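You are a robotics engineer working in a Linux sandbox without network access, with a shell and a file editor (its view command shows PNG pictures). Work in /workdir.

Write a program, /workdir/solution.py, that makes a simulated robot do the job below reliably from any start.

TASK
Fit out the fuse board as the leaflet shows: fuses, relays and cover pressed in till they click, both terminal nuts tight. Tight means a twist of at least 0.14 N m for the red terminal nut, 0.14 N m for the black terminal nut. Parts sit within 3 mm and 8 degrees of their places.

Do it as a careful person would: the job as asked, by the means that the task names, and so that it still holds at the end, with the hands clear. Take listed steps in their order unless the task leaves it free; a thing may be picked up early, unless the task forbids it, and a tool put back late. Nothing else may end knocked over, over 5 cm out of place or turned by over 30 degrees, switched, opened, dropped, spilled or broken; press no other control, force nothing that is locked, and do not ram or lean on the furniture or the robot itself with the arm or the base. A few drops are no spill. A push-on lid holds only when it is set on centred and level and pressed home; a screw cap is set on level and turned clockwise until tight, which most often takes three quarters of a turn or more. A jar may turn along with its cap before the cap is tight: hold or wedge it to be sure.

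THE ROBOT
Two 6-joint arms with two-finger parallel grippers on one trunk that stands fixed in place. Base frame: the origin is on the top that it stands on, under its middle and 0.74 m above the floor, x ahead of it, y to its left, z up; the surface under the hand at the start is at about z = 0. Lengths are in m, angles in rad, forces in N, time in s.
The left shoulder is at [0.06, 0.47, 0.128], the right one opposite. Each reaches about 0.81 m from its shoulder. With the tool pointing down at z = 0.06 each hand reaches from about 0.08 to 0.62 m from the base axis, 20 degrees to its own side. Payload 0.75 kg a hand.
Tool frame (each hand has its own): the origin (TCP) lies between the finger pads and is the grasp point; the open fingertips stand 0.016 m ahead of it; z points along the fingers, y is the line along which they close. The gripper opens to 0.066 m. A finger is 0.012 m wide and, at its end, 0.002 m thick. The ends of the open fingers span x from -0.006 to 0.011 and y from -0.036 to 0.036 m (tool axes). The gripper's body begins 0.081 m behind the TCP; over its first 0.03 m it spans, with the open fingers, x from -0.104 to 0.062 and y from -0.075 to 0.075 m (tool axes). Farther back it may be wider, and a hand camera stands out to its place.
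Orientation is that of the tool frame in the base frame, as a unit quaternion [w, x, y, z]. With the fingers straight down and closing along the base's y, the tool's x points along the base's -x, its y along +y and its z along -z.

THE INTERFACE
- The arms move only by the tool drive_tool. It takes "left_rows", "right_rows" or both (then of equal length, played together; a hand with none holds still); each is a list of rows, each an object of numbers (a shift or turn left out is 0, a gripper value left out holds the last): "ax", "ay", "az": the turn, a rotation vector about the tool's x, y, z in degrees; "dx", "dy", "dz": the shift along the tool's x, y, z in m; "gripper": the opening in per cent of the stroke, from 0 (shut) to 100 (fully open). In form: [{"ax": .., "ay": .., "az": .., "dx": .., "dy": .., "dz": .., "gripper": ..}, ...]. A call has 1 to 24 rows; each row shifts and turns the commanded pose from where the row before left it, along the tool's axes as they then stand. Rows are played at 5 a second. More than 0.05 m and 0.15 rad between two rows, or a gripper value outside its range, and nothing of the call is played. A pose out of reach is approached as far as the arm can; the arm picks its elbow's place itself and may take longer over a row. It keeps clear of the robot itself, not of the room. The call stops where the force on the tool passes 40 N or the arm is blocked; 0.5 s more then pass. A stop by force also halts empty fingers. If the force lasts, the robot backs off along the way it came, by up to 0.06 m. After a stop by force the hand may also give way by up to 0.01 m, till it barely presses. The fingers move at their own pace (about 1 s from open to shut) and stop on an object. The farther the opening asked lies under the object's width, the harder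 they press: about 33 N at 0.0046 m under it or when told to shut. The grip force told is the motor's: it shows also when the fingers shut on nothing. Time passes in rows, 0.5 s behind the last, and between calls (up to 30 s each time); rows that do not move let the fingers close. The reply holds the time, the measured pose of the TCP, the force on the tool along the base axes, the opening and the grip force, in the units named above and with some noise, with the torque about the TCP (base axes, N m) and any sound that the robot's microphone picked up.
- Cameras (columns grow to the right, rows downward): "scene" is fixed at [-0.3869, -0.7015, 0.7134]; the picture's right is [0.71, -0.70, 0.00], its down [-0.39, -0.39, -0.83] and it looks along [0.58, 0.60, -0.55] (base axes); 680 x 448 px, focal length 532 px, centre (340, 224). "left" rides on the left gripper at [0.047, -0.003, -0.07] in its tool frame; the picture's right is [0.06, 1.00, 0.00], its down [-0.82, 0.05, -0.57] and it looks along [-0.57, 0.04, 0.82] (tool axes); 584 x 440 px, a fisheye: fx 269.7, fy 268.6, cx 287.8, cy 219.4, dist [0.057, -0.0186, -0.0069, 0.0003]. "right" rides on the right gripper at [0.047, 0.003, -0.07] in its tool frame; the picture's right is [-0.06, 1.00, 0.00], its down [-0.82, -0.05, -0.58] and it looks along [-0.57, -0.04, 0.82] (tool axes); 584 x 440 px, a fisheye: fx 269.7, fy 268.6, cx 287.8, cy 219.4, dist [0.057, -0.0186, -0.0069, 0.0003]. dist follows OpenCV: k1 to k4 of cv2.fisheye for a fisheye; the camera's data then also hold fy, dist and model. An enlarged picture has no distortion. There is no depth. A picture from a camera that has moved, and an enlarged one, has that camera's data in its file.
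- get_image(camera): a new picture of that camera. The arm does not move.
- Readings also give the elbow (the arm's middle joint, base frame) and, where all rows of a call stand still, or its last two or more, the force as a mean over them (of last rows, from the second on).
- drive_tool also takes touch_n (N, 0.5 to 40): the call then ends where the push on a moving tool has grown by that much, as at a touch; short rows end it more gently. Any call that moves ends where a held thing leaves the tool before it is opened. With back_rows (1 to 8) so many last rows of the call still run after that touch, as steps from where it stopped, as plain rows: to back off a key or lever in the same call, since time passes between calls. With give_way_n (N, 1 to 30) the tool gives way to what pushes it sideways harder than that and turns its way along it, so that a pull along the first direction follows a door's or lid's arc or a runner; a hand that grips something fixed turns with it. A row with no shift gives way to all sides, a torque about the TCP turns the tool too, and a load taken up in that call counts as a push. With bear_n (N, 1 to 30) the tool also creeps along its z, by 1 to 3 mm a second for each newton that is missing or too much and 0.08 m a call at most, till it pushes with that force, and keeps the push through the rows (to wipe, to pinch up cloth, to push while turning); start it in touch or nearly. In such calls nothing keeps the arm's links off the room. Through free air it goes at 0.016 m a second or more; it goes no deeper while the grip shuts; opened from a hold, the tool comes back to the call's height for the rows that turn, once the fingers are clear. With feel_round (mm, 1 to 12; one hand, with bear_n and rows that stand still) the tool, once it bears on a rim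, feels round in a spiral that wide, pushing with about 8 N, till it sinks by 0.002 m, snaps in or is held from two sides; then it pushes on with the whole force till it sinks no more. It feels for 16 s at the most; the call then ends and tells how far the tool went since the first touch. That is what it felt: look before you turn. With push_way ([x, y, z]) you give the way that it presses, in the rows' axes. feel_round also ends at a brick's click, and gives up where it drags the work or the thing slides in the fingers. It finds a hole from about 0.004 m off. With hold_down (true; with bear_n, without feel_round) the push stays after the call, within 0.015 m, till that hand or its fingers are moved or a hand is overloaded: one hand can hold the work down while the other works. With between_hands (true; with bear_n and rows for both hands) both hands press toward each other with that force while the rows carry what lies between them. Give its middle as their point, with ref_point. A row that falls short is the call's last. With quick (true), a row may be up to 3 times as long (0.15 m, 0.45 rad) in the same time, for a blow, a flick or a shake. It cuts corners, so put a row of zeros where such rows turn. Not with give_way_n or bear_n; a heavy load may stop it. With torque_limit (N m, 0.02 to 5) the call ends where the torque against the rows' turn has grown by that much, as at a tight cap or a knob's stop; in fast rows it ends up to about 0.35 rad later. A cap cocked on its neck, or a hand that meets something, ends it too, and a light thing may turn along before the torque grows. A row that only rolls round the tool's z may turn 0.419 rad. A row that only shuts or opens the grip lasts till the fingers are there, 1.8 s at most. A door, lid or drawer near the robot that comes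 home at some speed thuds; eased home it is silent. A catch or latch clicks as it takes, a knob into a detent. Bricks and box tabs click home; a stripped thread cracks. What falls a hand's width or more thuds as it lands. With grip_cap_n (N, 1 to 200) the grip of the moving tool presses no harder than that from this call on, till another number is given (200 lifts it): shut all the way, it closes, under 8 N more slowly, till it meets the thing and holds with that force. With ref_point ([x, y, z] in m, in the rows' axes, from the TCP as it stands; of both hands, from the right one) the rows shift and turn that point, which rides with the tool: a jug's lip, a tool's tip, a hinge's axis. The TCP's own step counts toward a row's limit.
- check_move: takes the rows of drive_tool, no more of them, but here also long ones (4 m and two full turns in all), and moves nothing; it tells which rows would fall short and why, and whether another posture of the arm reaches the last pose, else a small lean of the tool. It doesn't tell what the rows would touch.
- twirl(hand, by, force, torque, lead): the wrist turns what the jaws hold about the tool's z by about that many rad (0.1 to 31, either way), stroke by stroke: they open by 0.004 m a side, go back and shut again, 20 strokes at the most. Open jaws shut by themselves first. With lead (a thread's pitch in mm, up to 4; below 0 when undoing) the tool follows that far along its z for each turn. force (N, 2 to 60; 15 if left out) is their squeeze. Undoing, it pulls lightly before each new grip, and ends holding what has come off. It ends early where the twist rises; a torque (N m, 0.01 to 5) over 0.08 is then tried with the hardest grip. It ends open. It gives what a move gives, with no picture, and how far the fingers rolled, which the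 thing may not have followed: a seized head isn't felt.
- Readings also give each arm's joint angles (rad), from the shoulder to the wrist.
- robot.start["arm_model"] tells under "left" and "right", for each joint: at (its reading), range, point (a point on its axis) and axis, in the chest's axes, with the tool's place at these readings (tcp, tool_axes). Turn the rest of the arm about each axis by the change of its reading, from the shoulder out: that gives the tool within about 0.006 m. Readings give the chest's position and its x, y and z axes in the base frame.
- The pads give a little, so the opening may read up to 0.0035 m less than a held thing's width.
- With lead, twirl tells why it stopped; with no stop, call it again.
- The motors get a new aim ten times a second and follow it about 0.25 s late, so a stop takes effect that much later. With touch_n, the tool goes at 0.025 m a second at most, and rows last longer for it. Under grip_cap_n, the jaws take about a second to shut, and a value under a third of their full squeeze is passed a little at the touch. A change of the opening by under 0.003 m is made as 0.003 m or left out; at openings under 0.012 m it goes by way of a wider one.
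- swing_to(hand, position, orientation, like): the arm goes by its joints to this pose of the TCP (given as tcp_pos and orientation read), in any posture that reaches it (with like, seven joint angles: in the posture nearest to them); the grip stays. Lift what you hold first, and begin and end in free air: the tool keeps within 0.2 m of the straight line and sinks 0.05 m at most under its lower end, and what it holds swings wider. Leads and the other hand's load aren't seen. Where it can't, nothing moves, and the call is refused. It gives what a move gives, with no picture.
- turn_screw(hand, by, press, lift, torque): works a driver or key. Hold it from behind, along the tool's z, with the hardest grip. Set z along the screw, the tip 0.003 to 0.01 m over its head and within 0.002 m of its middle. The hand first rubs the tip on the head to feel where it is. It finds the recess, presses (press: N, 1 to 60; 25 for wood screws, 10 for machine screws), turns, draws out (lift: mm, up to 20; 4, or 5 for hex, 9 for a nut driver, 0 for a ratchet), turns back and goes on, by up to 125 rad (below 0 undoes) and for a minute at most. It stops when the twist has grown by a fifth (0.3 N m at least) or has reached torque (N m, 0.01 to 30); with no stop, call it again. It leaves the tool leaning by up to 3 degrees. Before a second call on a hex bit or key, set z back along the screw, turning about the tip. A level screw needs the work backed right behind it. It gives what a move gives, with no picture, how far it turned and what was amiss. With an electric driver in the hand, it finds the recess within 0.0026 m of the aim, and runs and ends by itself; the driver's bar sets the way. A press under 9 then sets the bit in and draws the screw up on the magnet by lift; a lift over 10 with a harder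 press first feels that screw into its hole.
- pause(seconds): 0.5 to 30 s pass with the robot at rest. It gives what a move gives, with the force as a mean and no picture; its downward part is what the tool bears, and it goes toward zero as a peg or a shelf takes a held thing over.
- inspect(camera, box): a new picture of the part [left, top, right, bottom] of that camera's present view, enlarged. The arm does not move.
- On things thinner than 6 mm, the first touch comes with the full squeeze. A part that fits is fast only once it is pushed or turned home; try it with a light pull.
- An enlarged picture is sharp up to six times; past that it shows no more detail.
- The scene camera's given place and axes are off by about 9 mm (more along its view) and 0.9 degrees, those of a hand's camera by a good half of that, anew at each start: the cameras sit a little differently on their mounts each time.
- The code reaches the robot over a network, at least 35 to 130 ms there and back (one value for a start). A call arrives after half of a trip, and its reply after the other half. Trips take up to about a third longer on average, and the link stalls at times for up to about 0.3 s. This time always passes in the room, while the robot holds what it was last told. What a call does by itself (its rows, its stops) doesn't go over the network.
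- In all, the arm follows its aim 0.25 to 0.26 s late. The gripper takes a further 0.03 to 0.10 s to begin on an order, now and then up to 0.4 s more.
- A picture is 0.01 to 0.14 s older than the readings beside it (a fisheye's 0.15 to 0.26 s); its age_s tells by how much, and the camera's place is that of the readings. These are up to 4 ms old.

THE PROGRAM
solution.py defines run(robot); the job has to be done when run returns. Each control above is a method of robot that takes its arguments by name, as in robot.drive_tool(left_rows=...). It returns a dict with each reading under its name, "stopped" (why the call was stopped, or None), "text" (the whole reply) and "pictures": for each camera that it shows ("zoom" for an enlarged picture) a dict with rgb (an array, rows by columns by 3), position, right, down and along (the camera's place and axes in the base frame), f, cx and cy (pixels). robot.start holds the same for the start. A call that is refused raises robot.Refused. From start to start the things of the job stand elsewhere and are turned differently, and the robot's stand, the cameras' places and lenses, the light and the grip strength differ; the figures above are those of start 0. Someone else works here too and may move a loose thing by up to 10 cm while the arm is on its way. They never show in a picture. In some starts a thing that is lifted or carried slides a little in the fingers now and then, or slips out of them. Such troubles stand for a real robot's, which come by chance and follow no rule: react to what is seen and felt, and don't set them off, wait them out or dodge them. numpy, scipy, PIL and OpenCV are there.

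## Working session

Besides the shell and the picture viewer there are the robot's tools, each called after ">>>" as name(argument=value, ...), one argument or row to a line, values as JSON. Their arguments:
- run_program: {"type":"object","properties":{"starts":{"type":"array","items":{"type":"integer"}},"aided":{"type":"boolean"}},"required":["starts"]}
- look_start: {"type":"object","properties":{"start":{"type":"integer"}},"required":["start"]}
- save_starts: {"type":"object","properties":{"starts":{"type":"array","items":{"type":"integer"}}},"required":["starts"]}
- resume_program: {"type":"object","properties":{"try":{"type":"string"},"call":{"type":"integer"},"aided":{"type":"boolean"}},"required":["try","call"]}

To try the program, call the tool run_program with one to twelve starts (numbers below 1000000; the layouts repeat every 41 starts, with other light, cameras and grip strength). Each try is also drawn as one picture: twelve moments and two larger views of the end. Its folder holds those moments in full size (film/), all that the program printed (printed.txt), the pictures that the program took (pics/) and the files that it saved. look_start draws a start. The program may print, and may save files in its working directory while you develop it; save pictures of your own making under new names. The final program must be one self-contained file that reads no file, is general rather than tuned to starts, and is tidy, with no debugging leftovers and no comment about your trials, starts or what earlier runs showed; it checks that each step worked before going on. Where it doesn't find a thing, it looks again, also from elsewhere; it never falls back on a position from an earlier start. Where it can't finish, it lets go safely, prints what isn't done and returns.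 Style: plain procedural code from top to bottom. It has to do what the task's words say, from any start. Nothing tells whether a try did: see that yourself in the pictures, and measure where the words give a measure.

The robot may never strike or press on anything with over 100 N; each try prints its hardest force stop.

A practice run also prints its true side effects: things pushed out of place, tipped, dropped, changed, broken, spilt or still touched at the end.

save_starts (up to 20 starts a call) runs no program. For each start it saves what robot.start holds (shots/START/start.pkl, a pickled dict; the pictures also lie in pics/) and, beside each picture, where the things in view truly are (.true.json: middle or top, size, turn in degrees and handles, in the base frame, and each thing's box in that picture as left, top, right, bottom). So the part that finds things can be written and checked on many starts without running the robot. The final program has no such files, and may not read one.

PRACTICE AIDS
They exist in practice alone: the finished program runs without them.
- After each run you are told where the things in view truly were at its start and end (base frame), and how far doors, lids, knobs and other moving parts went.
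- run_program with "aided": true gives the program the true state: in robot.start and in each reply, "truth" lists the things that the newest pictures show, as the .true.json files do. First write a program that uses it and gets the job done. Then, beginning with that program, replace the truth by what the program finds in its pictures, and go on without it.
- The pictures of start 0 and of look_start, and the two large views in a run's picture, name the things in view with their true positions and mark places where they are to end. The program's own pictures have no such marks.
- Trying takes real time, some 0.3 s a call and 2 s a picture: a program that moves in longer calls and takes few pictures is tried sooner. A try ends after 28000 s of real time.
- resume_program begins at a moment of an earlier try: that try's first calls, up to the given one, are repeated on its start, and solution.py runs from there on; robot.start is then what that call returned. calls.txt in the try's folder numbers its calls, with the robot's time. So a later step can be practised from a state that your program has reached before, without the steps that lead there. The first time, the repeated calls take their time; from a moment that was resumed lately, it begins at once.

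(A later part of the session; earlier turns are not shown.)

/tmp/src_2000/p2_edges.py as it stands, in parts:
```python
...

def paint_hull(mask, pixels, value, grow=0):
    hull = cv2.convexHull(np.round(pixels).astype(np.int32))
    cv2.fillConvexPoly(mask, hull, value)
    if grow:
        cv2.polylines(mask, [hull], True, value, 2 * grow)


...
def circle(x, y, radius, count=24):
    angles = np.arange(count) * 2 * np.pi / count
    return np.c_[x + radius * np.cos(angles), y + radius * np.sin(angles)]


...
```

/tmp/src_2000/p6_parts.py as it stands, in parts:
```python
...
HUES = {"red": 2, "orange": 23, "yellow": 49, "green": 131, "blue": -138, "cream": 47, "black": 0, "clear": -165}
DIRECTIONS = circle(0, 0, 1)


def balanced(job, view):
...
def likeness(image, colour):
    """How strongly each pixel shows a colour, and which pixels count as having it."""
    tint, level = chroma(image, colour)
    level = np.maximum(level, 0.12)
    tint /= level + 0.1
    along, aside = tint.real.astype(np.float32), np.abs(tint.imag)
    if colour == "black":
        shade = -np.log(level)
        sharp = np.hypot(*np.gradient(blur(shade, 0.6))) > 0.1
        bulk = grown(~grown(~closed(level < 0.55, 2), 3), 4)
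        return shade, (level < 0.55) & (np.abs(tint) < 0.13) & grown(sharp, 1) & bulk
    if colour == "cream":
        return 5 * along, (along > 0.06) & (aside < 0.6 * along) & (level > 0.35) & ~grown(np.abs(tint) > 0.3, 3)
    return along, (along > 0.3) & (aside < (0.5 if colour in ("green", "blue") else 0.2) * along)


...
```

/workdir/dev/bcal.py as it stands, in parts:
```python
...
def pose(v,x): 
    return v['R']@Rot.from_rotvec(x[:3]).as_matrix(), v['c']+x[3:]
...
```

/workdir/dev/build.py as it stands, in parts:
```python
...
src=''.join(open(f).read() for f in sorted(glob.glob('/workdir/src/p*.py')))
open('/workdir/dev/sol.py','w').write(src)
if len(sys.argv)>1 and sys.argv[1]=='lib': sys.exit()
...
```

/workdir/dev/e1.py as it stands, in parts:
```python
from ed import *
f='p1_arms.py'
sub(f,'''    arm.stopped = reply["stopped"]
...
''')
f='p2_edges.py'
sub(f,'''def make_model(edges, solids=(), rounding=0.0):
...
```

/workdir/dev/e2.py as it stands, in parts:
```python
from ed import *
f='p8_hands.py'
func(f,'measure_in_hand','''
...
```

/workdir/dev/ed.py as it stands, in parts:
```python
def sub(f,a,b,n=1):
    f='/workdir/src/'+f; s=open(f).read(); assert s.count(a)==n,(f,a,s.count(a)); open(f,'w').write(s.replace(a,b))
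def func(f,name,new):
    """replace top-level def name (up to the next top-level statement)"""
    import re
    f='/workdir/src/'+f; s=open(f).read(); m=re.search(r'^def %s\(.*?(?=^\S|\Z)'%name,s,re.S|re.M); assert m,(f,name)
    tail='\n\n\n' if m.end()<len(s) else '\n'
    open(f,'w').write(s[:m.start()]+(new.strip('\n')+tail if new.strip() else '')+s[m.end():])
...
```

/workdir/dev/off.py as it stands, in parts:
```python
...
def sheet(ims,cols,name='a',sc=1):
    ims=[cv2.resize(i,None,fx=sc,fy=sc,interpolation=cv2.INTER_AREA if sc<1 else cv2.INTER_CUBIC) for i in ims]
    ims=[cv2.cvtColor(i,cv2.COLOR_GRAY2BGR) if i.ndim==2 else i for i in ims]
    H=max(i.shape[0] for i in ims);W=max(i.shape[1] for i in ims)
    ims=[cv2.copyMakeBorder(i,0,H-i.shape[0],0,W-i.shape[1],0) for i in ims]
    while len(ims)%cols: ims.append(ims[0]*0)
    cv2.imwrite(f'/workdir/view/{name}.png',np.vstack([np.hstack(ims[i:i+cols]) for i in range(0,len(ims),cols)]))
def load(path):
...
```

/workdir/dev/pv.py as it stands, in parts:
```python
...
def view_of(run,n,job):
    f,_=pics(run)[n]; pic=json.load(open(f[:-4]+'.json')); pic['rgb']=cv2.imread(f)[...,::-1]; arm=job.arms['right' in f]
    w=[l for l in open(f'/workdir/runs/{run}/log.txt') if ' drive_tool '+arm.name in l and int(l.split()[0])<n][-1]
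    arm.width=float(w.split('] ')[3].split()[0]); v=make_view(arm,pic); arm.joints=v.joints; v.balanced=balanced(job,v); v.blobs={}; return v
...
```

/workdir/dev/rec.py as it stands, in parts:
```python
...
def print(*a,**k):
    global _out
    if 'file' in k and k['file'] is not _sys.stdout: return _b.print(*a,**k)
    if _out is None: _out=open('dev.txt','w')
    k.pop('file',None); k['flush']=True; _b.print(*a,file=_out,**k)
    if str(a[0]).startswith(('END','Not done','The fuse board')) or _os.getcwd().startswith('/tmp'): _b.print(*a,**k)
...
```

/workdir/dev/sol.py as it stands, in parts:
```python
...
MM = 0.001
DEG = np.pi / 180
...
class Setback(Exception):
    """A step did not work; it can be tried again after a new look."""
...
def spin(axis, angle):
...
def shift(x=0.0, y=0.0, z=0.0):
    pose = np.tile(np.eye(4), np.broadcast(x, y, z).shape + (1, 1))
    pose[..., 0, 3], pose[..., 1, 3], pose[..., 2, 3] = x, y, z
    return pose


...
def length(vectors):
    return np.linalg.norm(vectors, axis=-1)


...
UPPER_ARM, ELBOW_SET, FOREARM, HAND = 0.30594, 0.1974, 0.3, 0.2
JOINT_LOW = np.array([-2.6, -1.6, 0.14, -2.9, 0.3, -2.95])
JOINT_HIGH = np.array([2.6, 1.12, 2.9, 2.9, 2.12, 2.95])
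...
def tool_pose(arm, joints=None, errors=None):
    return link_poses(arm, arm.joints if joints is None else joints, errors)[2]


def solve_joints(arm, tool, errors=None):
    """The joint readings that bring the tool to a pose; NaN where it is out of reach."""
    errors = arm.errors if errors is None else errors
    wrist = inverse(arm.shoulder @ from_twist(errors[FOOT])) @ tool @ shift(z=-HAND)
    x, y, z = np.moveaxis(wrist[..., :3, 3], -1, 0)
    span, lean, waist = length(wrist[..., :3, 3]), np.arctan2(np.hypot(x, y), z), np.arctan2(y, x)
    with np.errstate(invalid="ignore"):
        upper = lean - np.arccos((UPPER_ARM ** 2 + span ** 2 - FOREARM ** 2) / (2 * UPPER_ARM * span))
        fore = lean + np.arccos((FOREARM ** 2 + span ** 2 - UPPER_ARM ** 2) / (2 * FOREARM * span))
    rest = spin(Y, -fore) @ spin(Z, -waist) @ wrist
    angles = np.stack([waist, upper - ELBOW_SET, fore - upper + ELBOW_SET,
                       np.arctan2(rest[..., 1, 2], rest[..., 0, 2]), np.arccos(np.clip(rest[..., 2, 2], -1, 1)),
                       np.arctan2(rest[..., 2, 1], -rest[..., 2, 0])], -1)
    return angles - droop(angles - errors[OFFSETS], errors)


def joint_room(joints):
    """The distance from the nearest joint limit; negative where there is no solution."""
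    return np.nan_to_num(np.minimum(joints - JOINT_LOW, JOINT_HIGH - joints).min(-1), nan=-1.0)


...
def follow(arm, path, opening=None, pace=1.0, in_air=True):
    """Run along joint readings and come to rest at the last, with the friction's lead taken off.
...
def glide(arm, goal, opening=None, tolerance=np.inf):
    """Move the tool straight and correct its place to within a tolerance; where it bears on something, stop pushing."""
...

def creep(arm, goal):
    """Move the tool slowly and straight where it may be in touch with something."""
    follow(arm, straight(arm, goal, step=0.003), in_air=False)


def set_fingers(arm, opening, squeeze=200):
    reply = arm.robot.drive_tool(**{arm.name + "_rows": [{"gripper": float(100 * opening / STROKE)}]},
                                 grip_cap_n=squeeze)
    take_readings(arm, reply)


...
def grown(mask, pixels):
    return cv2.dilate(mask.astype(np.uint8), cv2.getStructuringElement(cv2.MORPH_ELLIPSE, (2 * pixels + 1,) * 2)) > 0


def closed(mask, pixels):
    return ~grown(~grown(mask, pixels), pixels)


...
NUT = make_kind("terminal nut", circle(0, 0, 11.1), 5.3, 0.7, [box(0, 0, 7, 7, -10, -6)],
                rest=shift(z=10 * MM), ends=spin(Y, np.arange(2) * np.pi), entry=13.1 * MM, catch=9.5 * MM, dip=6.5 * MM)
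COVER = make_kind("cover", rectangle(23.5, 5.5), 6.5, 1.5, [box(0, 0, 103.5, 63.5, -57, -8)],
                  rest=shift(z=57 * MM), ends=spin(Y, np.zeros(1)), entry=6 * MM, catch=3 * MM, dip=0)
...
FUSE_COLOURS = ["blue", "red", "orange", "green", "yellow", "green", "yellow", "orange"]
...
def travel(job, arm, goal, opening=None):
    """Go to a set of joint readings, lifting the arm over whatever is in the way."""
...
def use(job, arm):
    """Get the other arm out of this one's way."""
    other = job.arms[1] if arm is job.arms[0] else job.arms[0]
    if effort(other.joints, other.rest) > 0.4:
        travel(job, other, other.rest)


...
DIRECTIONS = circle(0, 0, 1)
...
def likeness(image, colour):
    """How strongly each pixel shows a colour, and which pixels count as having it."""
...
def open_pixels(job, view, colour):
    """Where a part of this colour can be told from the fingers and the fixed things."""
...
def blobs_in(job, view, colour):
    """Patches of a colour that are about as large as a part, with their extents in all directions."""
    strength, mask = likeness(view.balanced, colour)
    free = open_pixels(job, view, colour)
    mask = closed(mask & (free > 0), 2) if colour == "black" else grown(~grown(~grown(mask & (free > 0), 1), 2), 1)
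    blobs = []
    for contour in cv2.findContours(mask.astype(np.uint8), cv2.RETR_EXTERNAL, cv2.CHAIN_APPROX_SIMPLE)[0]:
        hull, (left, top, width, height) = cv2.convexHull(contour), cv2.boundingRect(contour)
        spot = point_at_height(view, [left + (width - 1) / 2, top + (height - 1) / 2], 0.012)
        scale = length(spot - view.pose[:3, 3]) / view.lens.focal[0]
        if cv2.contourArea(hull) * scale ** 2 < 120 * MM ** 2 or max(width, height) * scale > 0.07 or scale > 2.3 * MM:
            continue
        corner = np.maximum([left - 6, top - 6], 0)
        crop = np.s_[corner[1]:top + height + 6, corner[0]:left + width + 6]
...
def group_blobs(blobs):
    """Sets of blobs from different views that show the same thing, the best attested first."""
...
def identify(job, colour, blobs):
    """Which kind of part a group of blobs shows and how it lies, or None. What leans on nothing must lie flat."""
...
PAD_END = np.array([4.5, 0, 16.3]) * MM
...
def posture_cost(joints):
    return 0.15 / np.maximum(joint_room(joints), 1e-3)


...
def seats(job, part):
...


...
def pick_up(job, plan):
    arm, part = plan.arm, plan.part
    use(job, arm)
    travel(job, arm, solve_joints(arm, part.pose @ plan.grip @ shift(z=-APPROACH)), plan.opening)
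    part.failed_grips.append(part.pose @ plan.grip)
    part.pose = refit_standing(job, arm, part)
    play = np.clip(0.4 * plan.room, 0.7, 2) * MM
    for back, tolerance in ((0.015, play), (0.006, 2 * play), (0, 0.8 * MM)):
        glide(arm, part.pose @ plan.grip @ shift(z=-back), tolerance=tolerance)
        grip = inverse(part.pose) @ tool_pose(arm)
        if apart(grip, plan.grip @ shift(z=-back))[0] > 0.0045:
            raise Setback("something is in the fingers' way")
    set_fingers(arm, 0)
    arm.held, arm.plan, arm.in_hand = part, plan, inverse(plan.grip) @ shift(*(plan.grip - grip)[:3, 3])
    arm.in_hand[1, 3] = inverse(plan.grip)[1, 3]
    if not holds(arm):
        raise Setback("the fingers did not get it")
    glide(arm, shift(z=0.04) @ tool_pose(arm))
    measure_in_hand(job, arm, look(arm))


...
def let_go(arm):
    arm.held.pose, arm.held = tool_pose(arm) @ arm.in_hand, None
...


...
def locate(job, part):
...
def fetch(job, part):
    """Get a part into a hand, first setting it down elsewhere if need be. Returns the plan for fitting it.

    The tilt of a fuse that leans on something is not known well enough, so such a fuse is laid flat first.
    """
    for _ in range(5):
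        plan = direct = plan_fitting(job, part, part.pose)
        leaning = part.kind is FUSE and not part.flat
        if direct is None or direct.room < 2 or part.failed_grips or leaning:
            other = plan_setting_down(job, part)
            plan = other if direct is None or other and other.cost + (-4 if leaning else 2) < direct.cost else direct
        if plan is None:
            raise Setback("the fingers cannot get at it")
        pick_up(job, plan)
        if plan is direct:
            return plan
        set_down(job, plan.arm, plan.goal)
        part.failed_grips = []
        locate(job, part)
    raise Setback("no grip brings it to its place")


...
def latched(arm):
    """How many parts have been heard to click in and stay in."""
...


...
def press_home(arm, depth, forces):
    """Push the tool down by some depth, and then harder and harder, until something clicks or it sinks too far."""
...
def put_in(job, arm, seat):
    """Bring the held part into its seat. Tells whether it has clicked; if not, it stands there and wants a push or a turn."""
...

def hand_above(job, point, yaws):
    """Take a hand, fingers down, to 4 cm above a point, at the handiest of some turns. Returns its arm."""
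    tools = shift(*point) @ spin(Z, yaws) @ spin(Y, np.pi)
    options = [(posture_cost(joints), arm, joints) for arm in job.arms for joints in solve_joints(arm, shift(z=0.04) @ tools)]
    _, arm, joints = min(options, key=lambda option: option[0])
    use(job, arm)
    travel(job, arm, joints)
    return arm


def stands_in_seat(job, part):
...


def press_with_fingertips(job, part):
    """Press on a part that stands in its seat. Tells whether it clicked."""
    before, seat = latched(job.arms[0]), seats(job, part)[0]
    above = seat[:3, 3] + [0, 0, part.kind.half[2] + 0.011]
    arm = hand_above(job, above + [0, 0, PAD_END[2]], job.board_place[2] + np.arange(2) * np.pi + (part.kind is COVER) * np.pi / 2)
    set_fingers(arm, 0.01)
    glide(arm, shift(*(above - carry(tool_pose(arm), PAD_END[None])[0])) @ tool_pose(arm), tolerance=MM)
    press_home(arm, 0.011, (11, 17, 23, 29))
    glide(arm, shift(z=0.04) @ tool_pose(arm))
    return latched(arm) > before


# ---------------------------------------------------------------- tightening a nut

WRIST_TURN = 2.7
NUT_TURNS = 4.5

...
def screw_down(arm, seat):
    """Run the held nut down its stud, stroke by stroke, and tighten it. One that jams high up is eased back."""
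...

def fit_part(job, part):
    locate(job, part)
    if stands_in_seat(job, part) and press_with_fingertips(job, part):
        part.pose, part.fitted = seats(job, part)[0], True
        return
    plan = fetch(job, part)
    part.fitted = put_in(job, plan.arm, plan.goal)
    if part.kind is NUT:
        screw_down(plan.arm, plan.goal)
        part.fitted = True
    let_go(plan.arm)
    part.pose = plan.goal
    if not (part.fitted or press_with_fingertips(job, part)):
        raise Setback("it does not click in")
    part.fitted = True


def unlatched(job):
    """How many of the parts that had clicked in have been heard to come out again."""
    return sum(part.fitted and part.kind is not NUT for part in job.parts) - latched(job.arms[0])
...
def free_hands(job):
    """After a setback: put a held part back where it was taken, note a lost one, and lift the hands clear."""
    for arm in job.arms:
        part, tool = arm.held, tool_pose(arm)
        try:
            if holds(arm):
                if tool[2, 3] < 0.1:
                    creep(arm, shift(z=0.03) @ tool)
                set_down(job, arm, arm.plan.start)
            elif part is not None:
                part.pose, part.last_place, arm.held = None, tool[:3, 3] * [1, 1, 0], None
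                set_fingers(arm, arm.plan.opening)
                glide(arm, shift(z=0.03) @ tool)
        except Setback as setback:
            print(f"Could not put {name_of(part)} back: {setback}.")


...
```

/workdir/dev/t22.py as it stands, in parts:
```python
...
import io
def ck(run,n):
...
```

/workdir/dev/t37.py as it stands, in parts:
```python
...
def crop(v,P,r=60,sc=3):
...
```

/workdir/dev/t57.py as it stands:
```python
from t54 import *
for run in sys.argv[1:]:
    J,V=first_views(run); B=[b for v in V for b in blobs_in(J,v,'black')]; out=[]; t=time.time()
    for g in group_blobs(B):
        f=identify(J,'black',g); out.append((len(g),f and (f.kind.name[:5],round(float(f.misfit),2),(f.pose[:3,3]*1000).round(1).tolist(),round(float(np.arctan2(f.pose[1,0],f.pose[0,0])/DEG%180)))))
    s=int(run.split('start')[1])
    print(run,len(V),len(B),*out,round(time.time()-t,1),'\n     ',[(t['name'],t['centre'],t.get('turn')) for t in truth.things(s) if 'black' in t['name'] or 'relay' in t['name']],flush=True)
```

View /workdir/view/a.png

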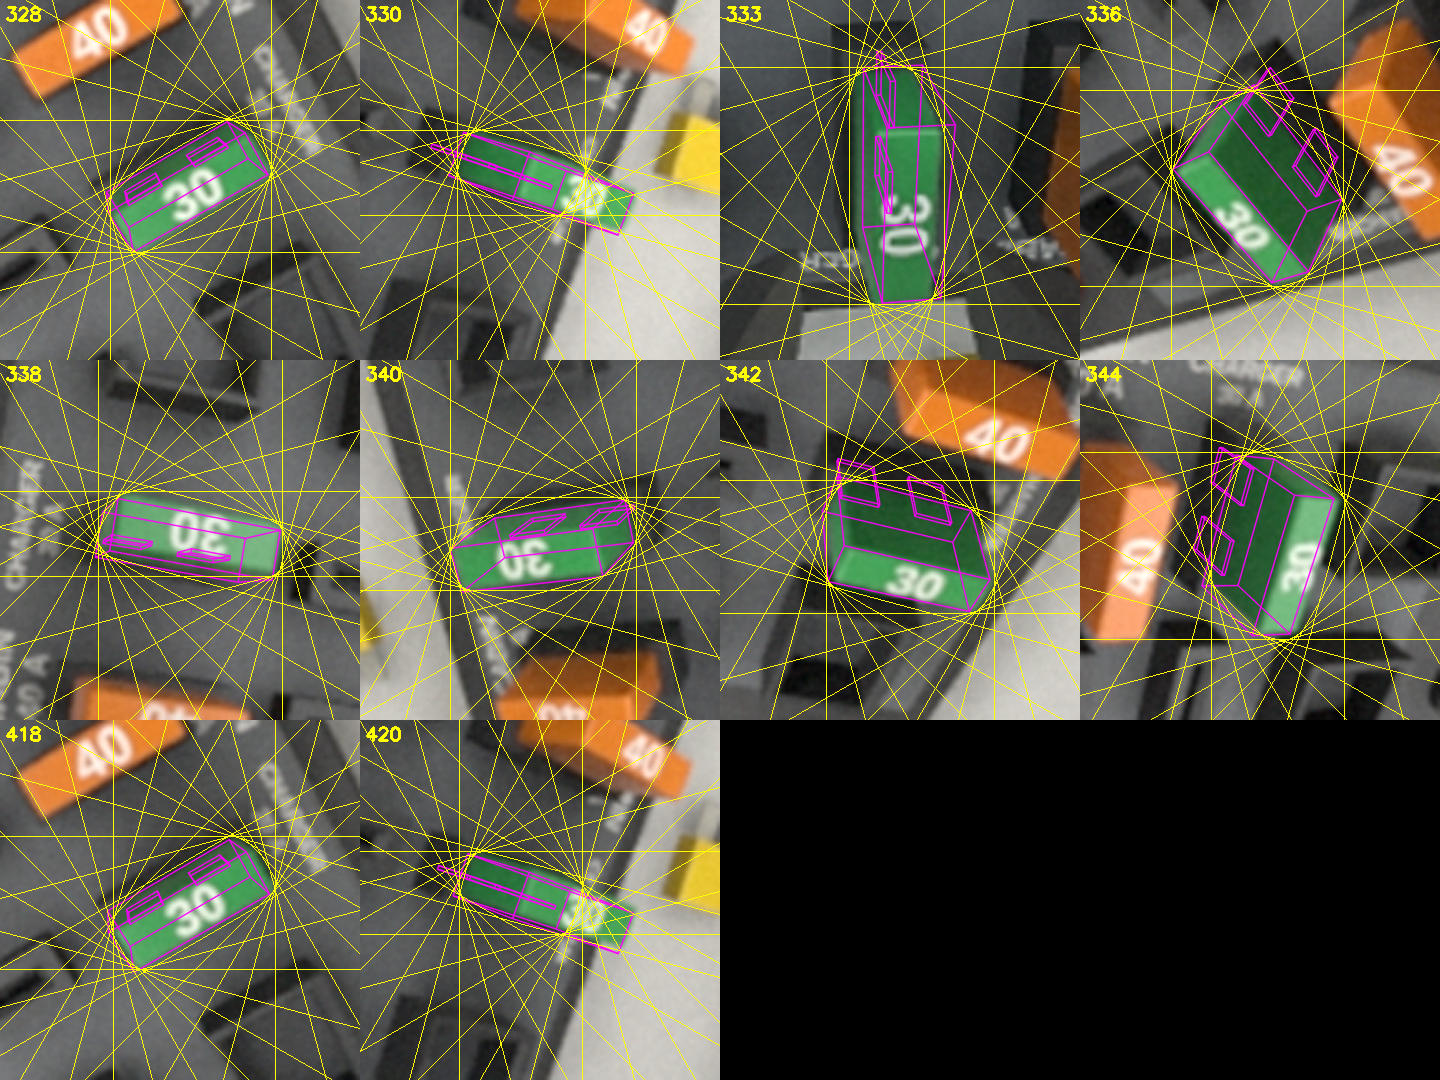

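```bash
cd /workdir/dev; python3 - <<'E'
from ed import *
sub('p1_arms.py','JOINT_LOW = np.array([-2.6, -1.6, 0.14,','JOINT_LOW = np.array([-2.6, -1.6, 0.3,')
sub('p1_arms.py','''def solve_joints(arm, tool, errors=None):
    """The joint readings that bring the tool to a pose; NaN where it is out of reach."""''','''def corner_angle(side, base, opposite):
    """An angle of a triangle; it goes negative where the sides are too short to meet."""
    cosine = (side ** 2 + base ** 2 - opposite ** 2) / (2 * side * base)
    return np.arccos(np.clip(cosine, -1, 1)) - np.arccosh(np.maximum(cosine, 1))


def solve_joints(arm, tool, errors=None):
    """The joint readings that bring the tool to a pose; they pass their limits where it is out of reach."""''')
sub('p1_arms.py','''    with np.errstate(invalid="ignore"):
        upper = lean - np.arccos((UPPER_ARM ** 2 + span ** 2 - FOREARM ** 2) / (2 * UPPER_ARM * span))
        fore = lean + np.arccos((FOREARM ** 2 + span ** 2 - UPPER_ARM ** 2) / (2 * FOREARM * span))
''','''    upper, fore = lean - corner_angle(UPPER_ARM, span, FOREARM), lean + corner_angle(FOREARM, span, UPPER_ARM)
''')
sub('p1_arms.py','''    """The distance from the nearest joint limit; negative where there is no solution."""
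    return np.nan_to_num(np.minimum(joints - JOINT_LOW, JOINT_HIGH - joints).min(-1), nan=-1.0)''','''    """The distance from the nearest joint limit; negative beyond it."""
    return np.minimum(joints - JOINT_LOW, JOINT_HIGH - joints).min(-1)''')
sub('p1_arms.py','''def creep(arm, goal):''','''def rise(arm, height):
    """Lift the tool straight up or, where the arm is too stretched for that, from the shoulder."""
    goal = shift(z=height) @ tool_pose(arm)
    if joint_room(solve_joints(arm, goal)) > -0.05:
        glide(arm, goal)
    else:
        follow(arm, [arm.joints - 2 * height * np.eye(6)[1]])


def creep(arm, goal):''')
sub('p8_hands.py','glide(arm, shift(z=0.04) @ tool_pose(arm))','rise(arm, 0.04)',3)
sub('p9_job.py','glide(arm, shift(z=0.03) @ tool)','rise(arm, 0.03)')
sub('p9_job.py','creep(arm, shift(z=0.03) @ tool)','rise(arm, 0.03)')
func('p8_hands.py','hand_above','''
def hand_above(job, point, yaws):
    """Take a hand, fingers down, to some way above a point, at the handiest of some turns. Returns its arm."""
    tools = shift(*point) @ spin(Z, yaws) @ spin(Y, np.pi)
    options = [(posture_cost(joints), arm, joints) for arm in job.arms for joints in solve_joints(arm, tools)]
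    _, arm, joints = min(options, key=lambda option: option[0])
    use(job, arm)
    travel(job, arm, joints - 0.075 * np.eye(6)[1])
    return arm
''')
func('p8_hands.py','press_with_fingertips','''
def press_with_fingertips(job, part):
    """Press on a part that stands in its seat. It counts as fitted once it clicks."""
    before, seat = latched(job.arms[0]), seats(job, part)[0]
    yaws = job.board_place[2] + np.arange(2) * np.pi + (part.kind is COVER) * np.pi / 2
    tools = shift(*seat[:3, 3] + [0, 0, part.kind.half[2] + 0.011]) @ spin(Z, yaws) @ spin(Y, np.pi) @ shift(*-PAD_END)
    arm, joints = min(((arm, joints) for arm in job.arms for joints in solve_joints(arm, tools)), key=lambda option: posture_cost(option[1]))
    use(job, arm)
    travel(job, arm, joints - 0.07 * np.eye(6)[1], 0.01)
    set_fingers(arm, 0.01)
    glide(arm, tool_pose(arm, joints), tolerance=MM)
    press_home(arm, 0.011, (11, 17, 23, 29))
    if latched(arm) > before:
        part.pose, part.fitted = seat, True
    rise(arm, 0.04)
''')
func('p8_hands.py','hand_above','')
sub('p8_hands.py','travel(job, arm, joints - 0.07 * np.eye(6)[1], 0.01)','travel(job, arm, joints - 0.07 * np.eye(6)[1])')
func('p9_job.py','fit_part','''
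def fit_part(job, part):
    locate(job, part)
    if stands_in_seat(job, part):
        press_with_fingertips(job, part)
    if part.fitted:
        return
    plan = fetch(job, part)
    part.fitted = put_in(job, plan.arm, plan.goal)
    if part.kind is NUT:
        screw_down(plan.arm, plan.goal)
        part.fitted = True
    let_go(plan.arm)
    part.pose = plan.goal
    if not part.fitted:
        press_with_fingertips(job, part)
    if not part.fitted:
        raise Setback("it does not click in")
''')
sub('p8_hands.py','if direct is None or direct.room < 2 or part.failed_grips or leaning:','if direct is None or direct.room < 2 or direct.cost > 10 or part.failed_grips or leaning:')
E
cp sol.py sol_old.py
python3 - <<'E'
import sys; sys.path.insert(0,'/workdir/dev')
from ed import *
sub('p6_parts.py','''    mask = closed(mask & (free > 0), 2) if colour == "black" else grown(~grown(~grown(mask & (free > 0), 1), 2), 1)
''','''    mask = closed(mask & (free > 0), {"black": 2, "cream": 1}.get(colour, 3))
    mask = mask if colour == "black" else grown(~grown(~mask, 1), 1)
''')
E
python3 build.py lib
cat > t60.py <<'E'
"""old vs new identification on the examine views"""
from t37 import *
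import sol_old,re
def exams(run):
    part=None
    for l in open(f'/workdir/runs/{run}/dev.txt'):
        w=l.split()
        if w[0]=='CK': c=int(w[1])
        if w[0]=='PART': part=int(w[1])
        if w[0]=='exam' and 'array' in l: yield c,part,int(w[1].split('@')[0]),np.array([float(x) for x in l.split('[')[1].split(']')[0].split(',')])*MM
if __name__=='__main__':
  for run in sys.argv[1:]:
    st,D=pickle.load(open(f'/workdir/runs/{run}/views.pkl','rb')); D={d['n']:d for d in D}
    for c,i,n,pos in exams(run):
        J=ck(run,c); p=J.parts[i]
        if p.colour in('black','cream','clear'): continue
        ns=[m for m in D if c<m<=n and D[m]['tag']=='glance'][-2:]
        for m in ns: J.arms[D[m]['arm']=='right'].errors=D[m]['errors']
        V=[view_of(run,m,J) for m in ns]; out=[]
        for f in (sol_old.blobs_in,blobs_in):
            B=[b for v in V for b in f(J,v,p.colour) if length(np.cross(b.ray,pos-b.spot))<.02]; G=group_blobs(B)
            r=identify(J,p.colour,G[0]) if G else None
            out.append(r)
        if out[0] and out[1]:
            d,a=length(out[0].pose[:3,3]-out[1].pose[:3,3]),np.arccos(np.clip(out[0].pose[:3,2]@out[1].pose[:3,2],-1,1))
            if d>.3*MM or a>2*DEG or abs(out[0].misfit-out[1].misfit)>.05: print(run,n,p.colour,round(d/MM,1),round(a/DEG),[round(float(o.misfit),2) for o in out])
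        else: print(run,n,p.colour,out[0] is None,out[1] is None)
E
timeout 560 python3 t60.py 039_start{18,19,20,21,22,24,26} 038_start{8,9,11}
```

```text
039_start18 42 blue 0.0 0 [0.28, 0.23]
039_start18 207 green 0.0 0 [0.51, 0.41]
039_start18 293 green 0.1 8 [2.18, 2.13]
039_start18 435 green 0.1 2 [0.4, 0.36]
039_start18 544 green 0.0 0 [0.38, 0.31]
039_start19 152 green 0.1 0 [0.43, 0.33]
039_start19 288 green 0.0 0 [0.3, 0.25]
039_start19 376 yellow 0.0 0 [0.31, 0.22]
039_start20 559 orange 0.1 0 [0.25, 0.2]
039_start21 78 red 0.0 0 [0.4, 0.33]
039_start21 186 green 0.1 0 [0.6, 0.46]
039_start21 307 green 0.1 0 [0.53, 0.46]
039_start22 280 green 0.0 0 [0.39, 0.31]
039_start22 489 green 0.1 0 [0.38, 0.32]
039_start24 143 green 0.1 0 [0.36, 0.28]
039_start24 218 green 0.0 0 [0.42, 0.36]
039_start26 254 green 0.1 0 [0.46, 0.39]
039_start26 285 green 0.0 0 [0.34, 0.28]
039_start26 330 green 6.9 136 [0.88, 0.74]
039_start26 344 green 0.1 1 [0.86, 0.92]
039_start26 383 green 0.0 0 [0.36, 0.26]
039_start26 420 green 0.8 4 [0.89, 0.86]
039_start26 612 green 0.0 0 [0.41, 0.32]
039_start26 677 yellow 0.0 0 [0.22, 0.16]
038_start8 70 blue 0.1 0 [0.22, 0.16]
038_start8 219 green 0.0 0 [0.37, 0.32]
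038_start8 449 orange True True
038_start9 416 green 0.1 0 [0.33, 0.2]
038_start11 293 green 0.1 0 [0.38, 0.23]
```

```bash
cd /workdir/dev; cat > t59.py <<'E'
from t37 import *
run='039_start26'; J=ck(run,326); ims=[]; P=J.board@shift(*np.array(J.parts[3].seat)*MM); print(P[:3,3])
for n in [328,330,420,338]:
    v=view_of(run,n,J); im,o=crop(v,P,50,4)
    for b in blobs_in(J,v,'green'):
        for d,e,w in zip(DIRECTIONS,b.extents,b.whole):
            c=(d*(e-d@o)+.5)*4; t=d[::-1]*[1,-1]*600
            if w and length(b.spot-P[:3,3])<.06: cv2.line(im,tuple((c+t).astype(int)),tuple((c-t).astype(int)),(0,255,255),1)
    s,m=likeness(v.balanced,'green'); fr=open_pixels(J,v,'green')
    v2=Record(**{**vars(v),'rgb':np.dstack([fr*120,m*255,np.clip(s,0,1)*255]).astype(np.float32)}); ims+=[im,crop(v2,P,50,4)[0]]
sheet(ims,4)
E
python3 t59.py
```

```text
[0.39 0.01 0.05]
```

View /workdir/view/a.png

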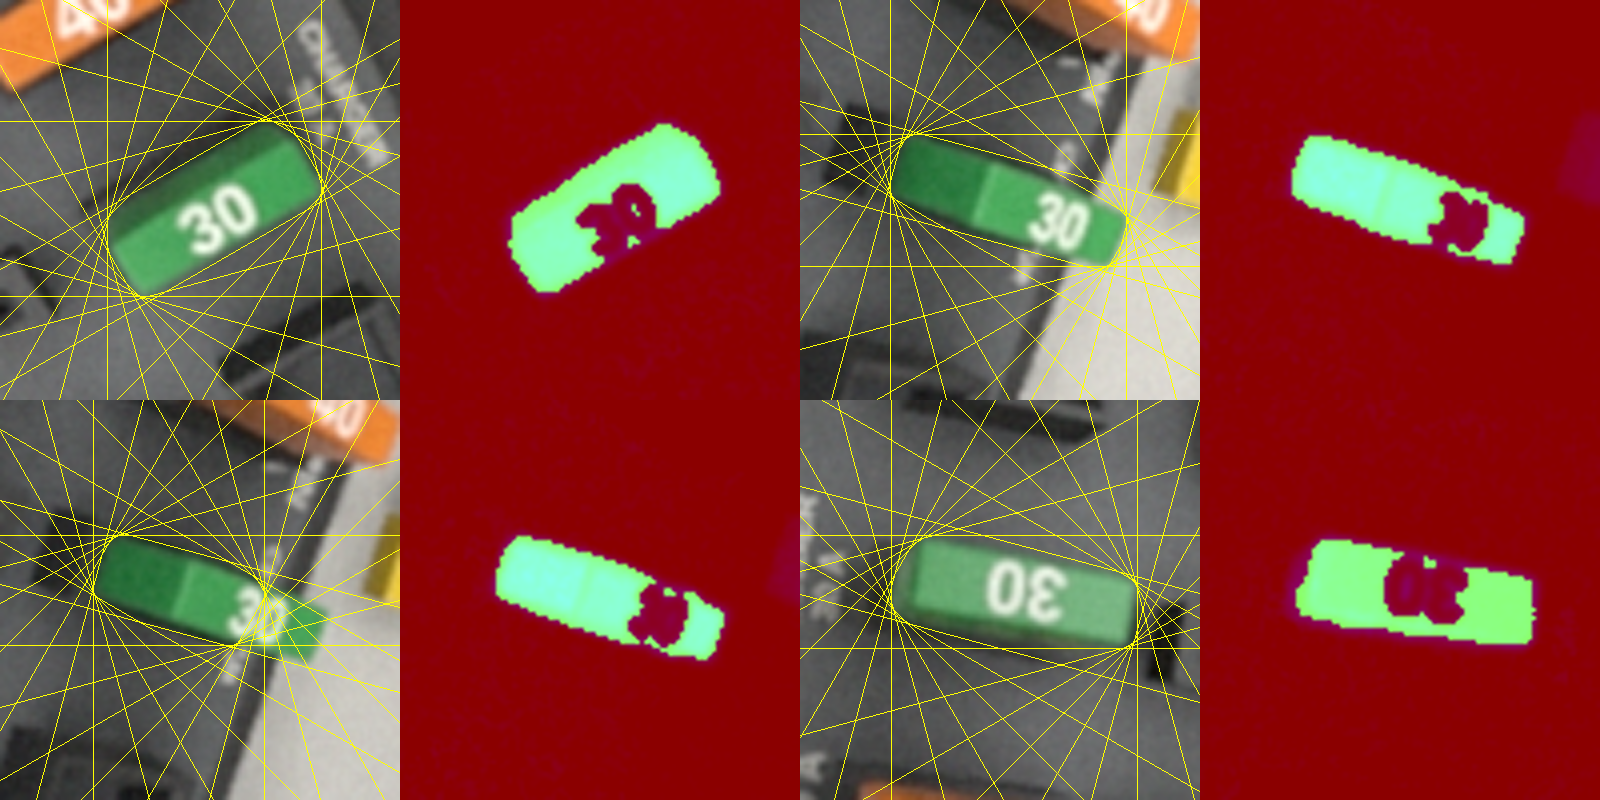

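```bash
cd /workdir/dev; python3 - <<'E'
from ed import *
sub('p6_parts.py','''    mask = closed(mask & (free > 0), {"black": 2, "cream": 1}.get(colour, 3))
    mask = mask if colour == "black" else grown(~grown(~mask, 1), 1)
''','''    mask = closed(mask & (free > 0), 2) if colour == "black" else opened(closed(mask & (free > 0), 1), 1)
    if colour in FUSE_COLOURS:
        mask = closed(mask, int(PRINT_WIDTH / 2 * view.lens.focal[0] / max(view.pose[2, 3] - 0.03, 0.13)))
''')
sub('p6_parts.py','''bulk = grown(~grown(~closed(level < 0.55, 2), 3), 4)''','''bulk = grown(opened(closed(level < 0.55, 2), 3), 1)''')
sub('p6_parts.py','''DIRECTIONS = circle(0, 0, 1)
''','''DIRECTIONS = circle(0, 0, 1)
PRINT_WIDTH = 0.009
''')
sub('p2_edges.py','''def paint_hull(''','''def opened(mask, pixels):
    return ~closed(~mask, pixels)


def paint_hull(''')
E
python3 build.py lib; timeout 560 python3 t60.py 039_start{18,19,20,21,22,24,26} 038_start{8,9,11} 037_start6 | awk '$4>0.2 || $5>1 || $4=="True" || $4=="False"'; python3 t57.py 038_start9 037_start1 | grep start
```

```text
039_start18 293 green 3.6 143 [2.18, 1.95]
039_start18 435 green 0.1 2 [0.4, 0.36]
039_start20 217 yellow 0.3 2 [0.13, 1.07]
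039_start26 330 green 6.9 136 [0.88, 0.74]
039_start26 420 green 7.1 134 [0.89, 0.87]
038_start8 449 orange True True
037_start6 284 green 0.2 3 [0.32, 0.34]
037_start6 566 orange 0.1 2 [1.11, 1.1]
038_start9 18 21 (6, ('termi', 0.81, [230.4, -434.0, 10.0], 0)) (6, ('relay', 0.5, [419.1, 212.6, 22.5], 87)) 2.3 
037_start1 10 15 (6, ('termi', 0.9, [483.5, -216.9, 10.0], 0)) (4, None) (4, ('relay', 0.5, [193.7, 162.0, 23.0], 115)) 3.6 
```

```bash
cd /workdir; ls; wc -l src/*; ls dev | head -100; cat dev/build.py
```

```text
dev
pics
runs
shots
solution.py
src
start0
view
  314 src/p1_arms.py
  247 src/p2_edges.py
   73 src/p3_things.py
  139 src/p4_space.py
  220 src/p5_survey.py
  350 src/p6_parts.py
  180 src/p7_plan.py
  284 src/p8_hands.py
   99 src/p9_job.py
 1906 total
V5.pkl
__pycache__
aerr.py
bcal.py
bcal2.py
bcal3.py
bcal4.py
bcal5.py
brief.py
build.py
cam.py
dbg.py
e1.py
e2.py
ed.py
fr.py
kin.py
leaf.py
lib0.py
mkboards.py
mock.py
mont.py
off.py
pv.py
rec.py
sheet.py
sol.py
sol_old.py
t1.py
t10.py
t11.py
t12.py
t13.py
t14.py
t15.py
t16.py
t17.py
t18.py
t19.py
t2.py
t20.py
t21.py
t22.py
t23.py
t24.py
t25.py
t26.py
t27.py
t28.py
t29.py
t3.py
t30.py
t31.py
t32.py
t33.py
t34.py
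t35.py
t36.py
t37.py
t38.py
t39.py
t4.py
t40.py
t41.py
t42.py
t43.py
t44.py
t45.py
t46.py
t47.py
t48.py
t49.py
t5.py
t50.py
t51.py
t52.py
t53.py
t54.py
t55.py
t56.py
t57.py
t58.py
t59.py
t6.py
t60.py
t7.py
t8.py
t9.py
t_kin.py
truth.py
x1.py
x10.py
x11.py
x12.py
x13.py
x2.py
x3.py
x4.py
x40.py
x41.py
import glob,sys,os
# build.py [tail.py]: solution.py = src/p*.py (+ a dev tail); also dev/sol.py without the tail
src=''.join(open(f).read() for f in sorted(glob.glob('/workdir/src/p*.py')))
open('/workdir/dev/sol.py','w').write(src)
if len(sys.argv)>1 and sys.argv[1]=='lib': sys.exit()
tail=''.join('\n\n'+open('/workdir/dev/'+f).read() for f in sys.argv[1:])
open('/workdir/solution.py','w').write(src+tail); print(len((src+tail).splitlines()),'lines')
```

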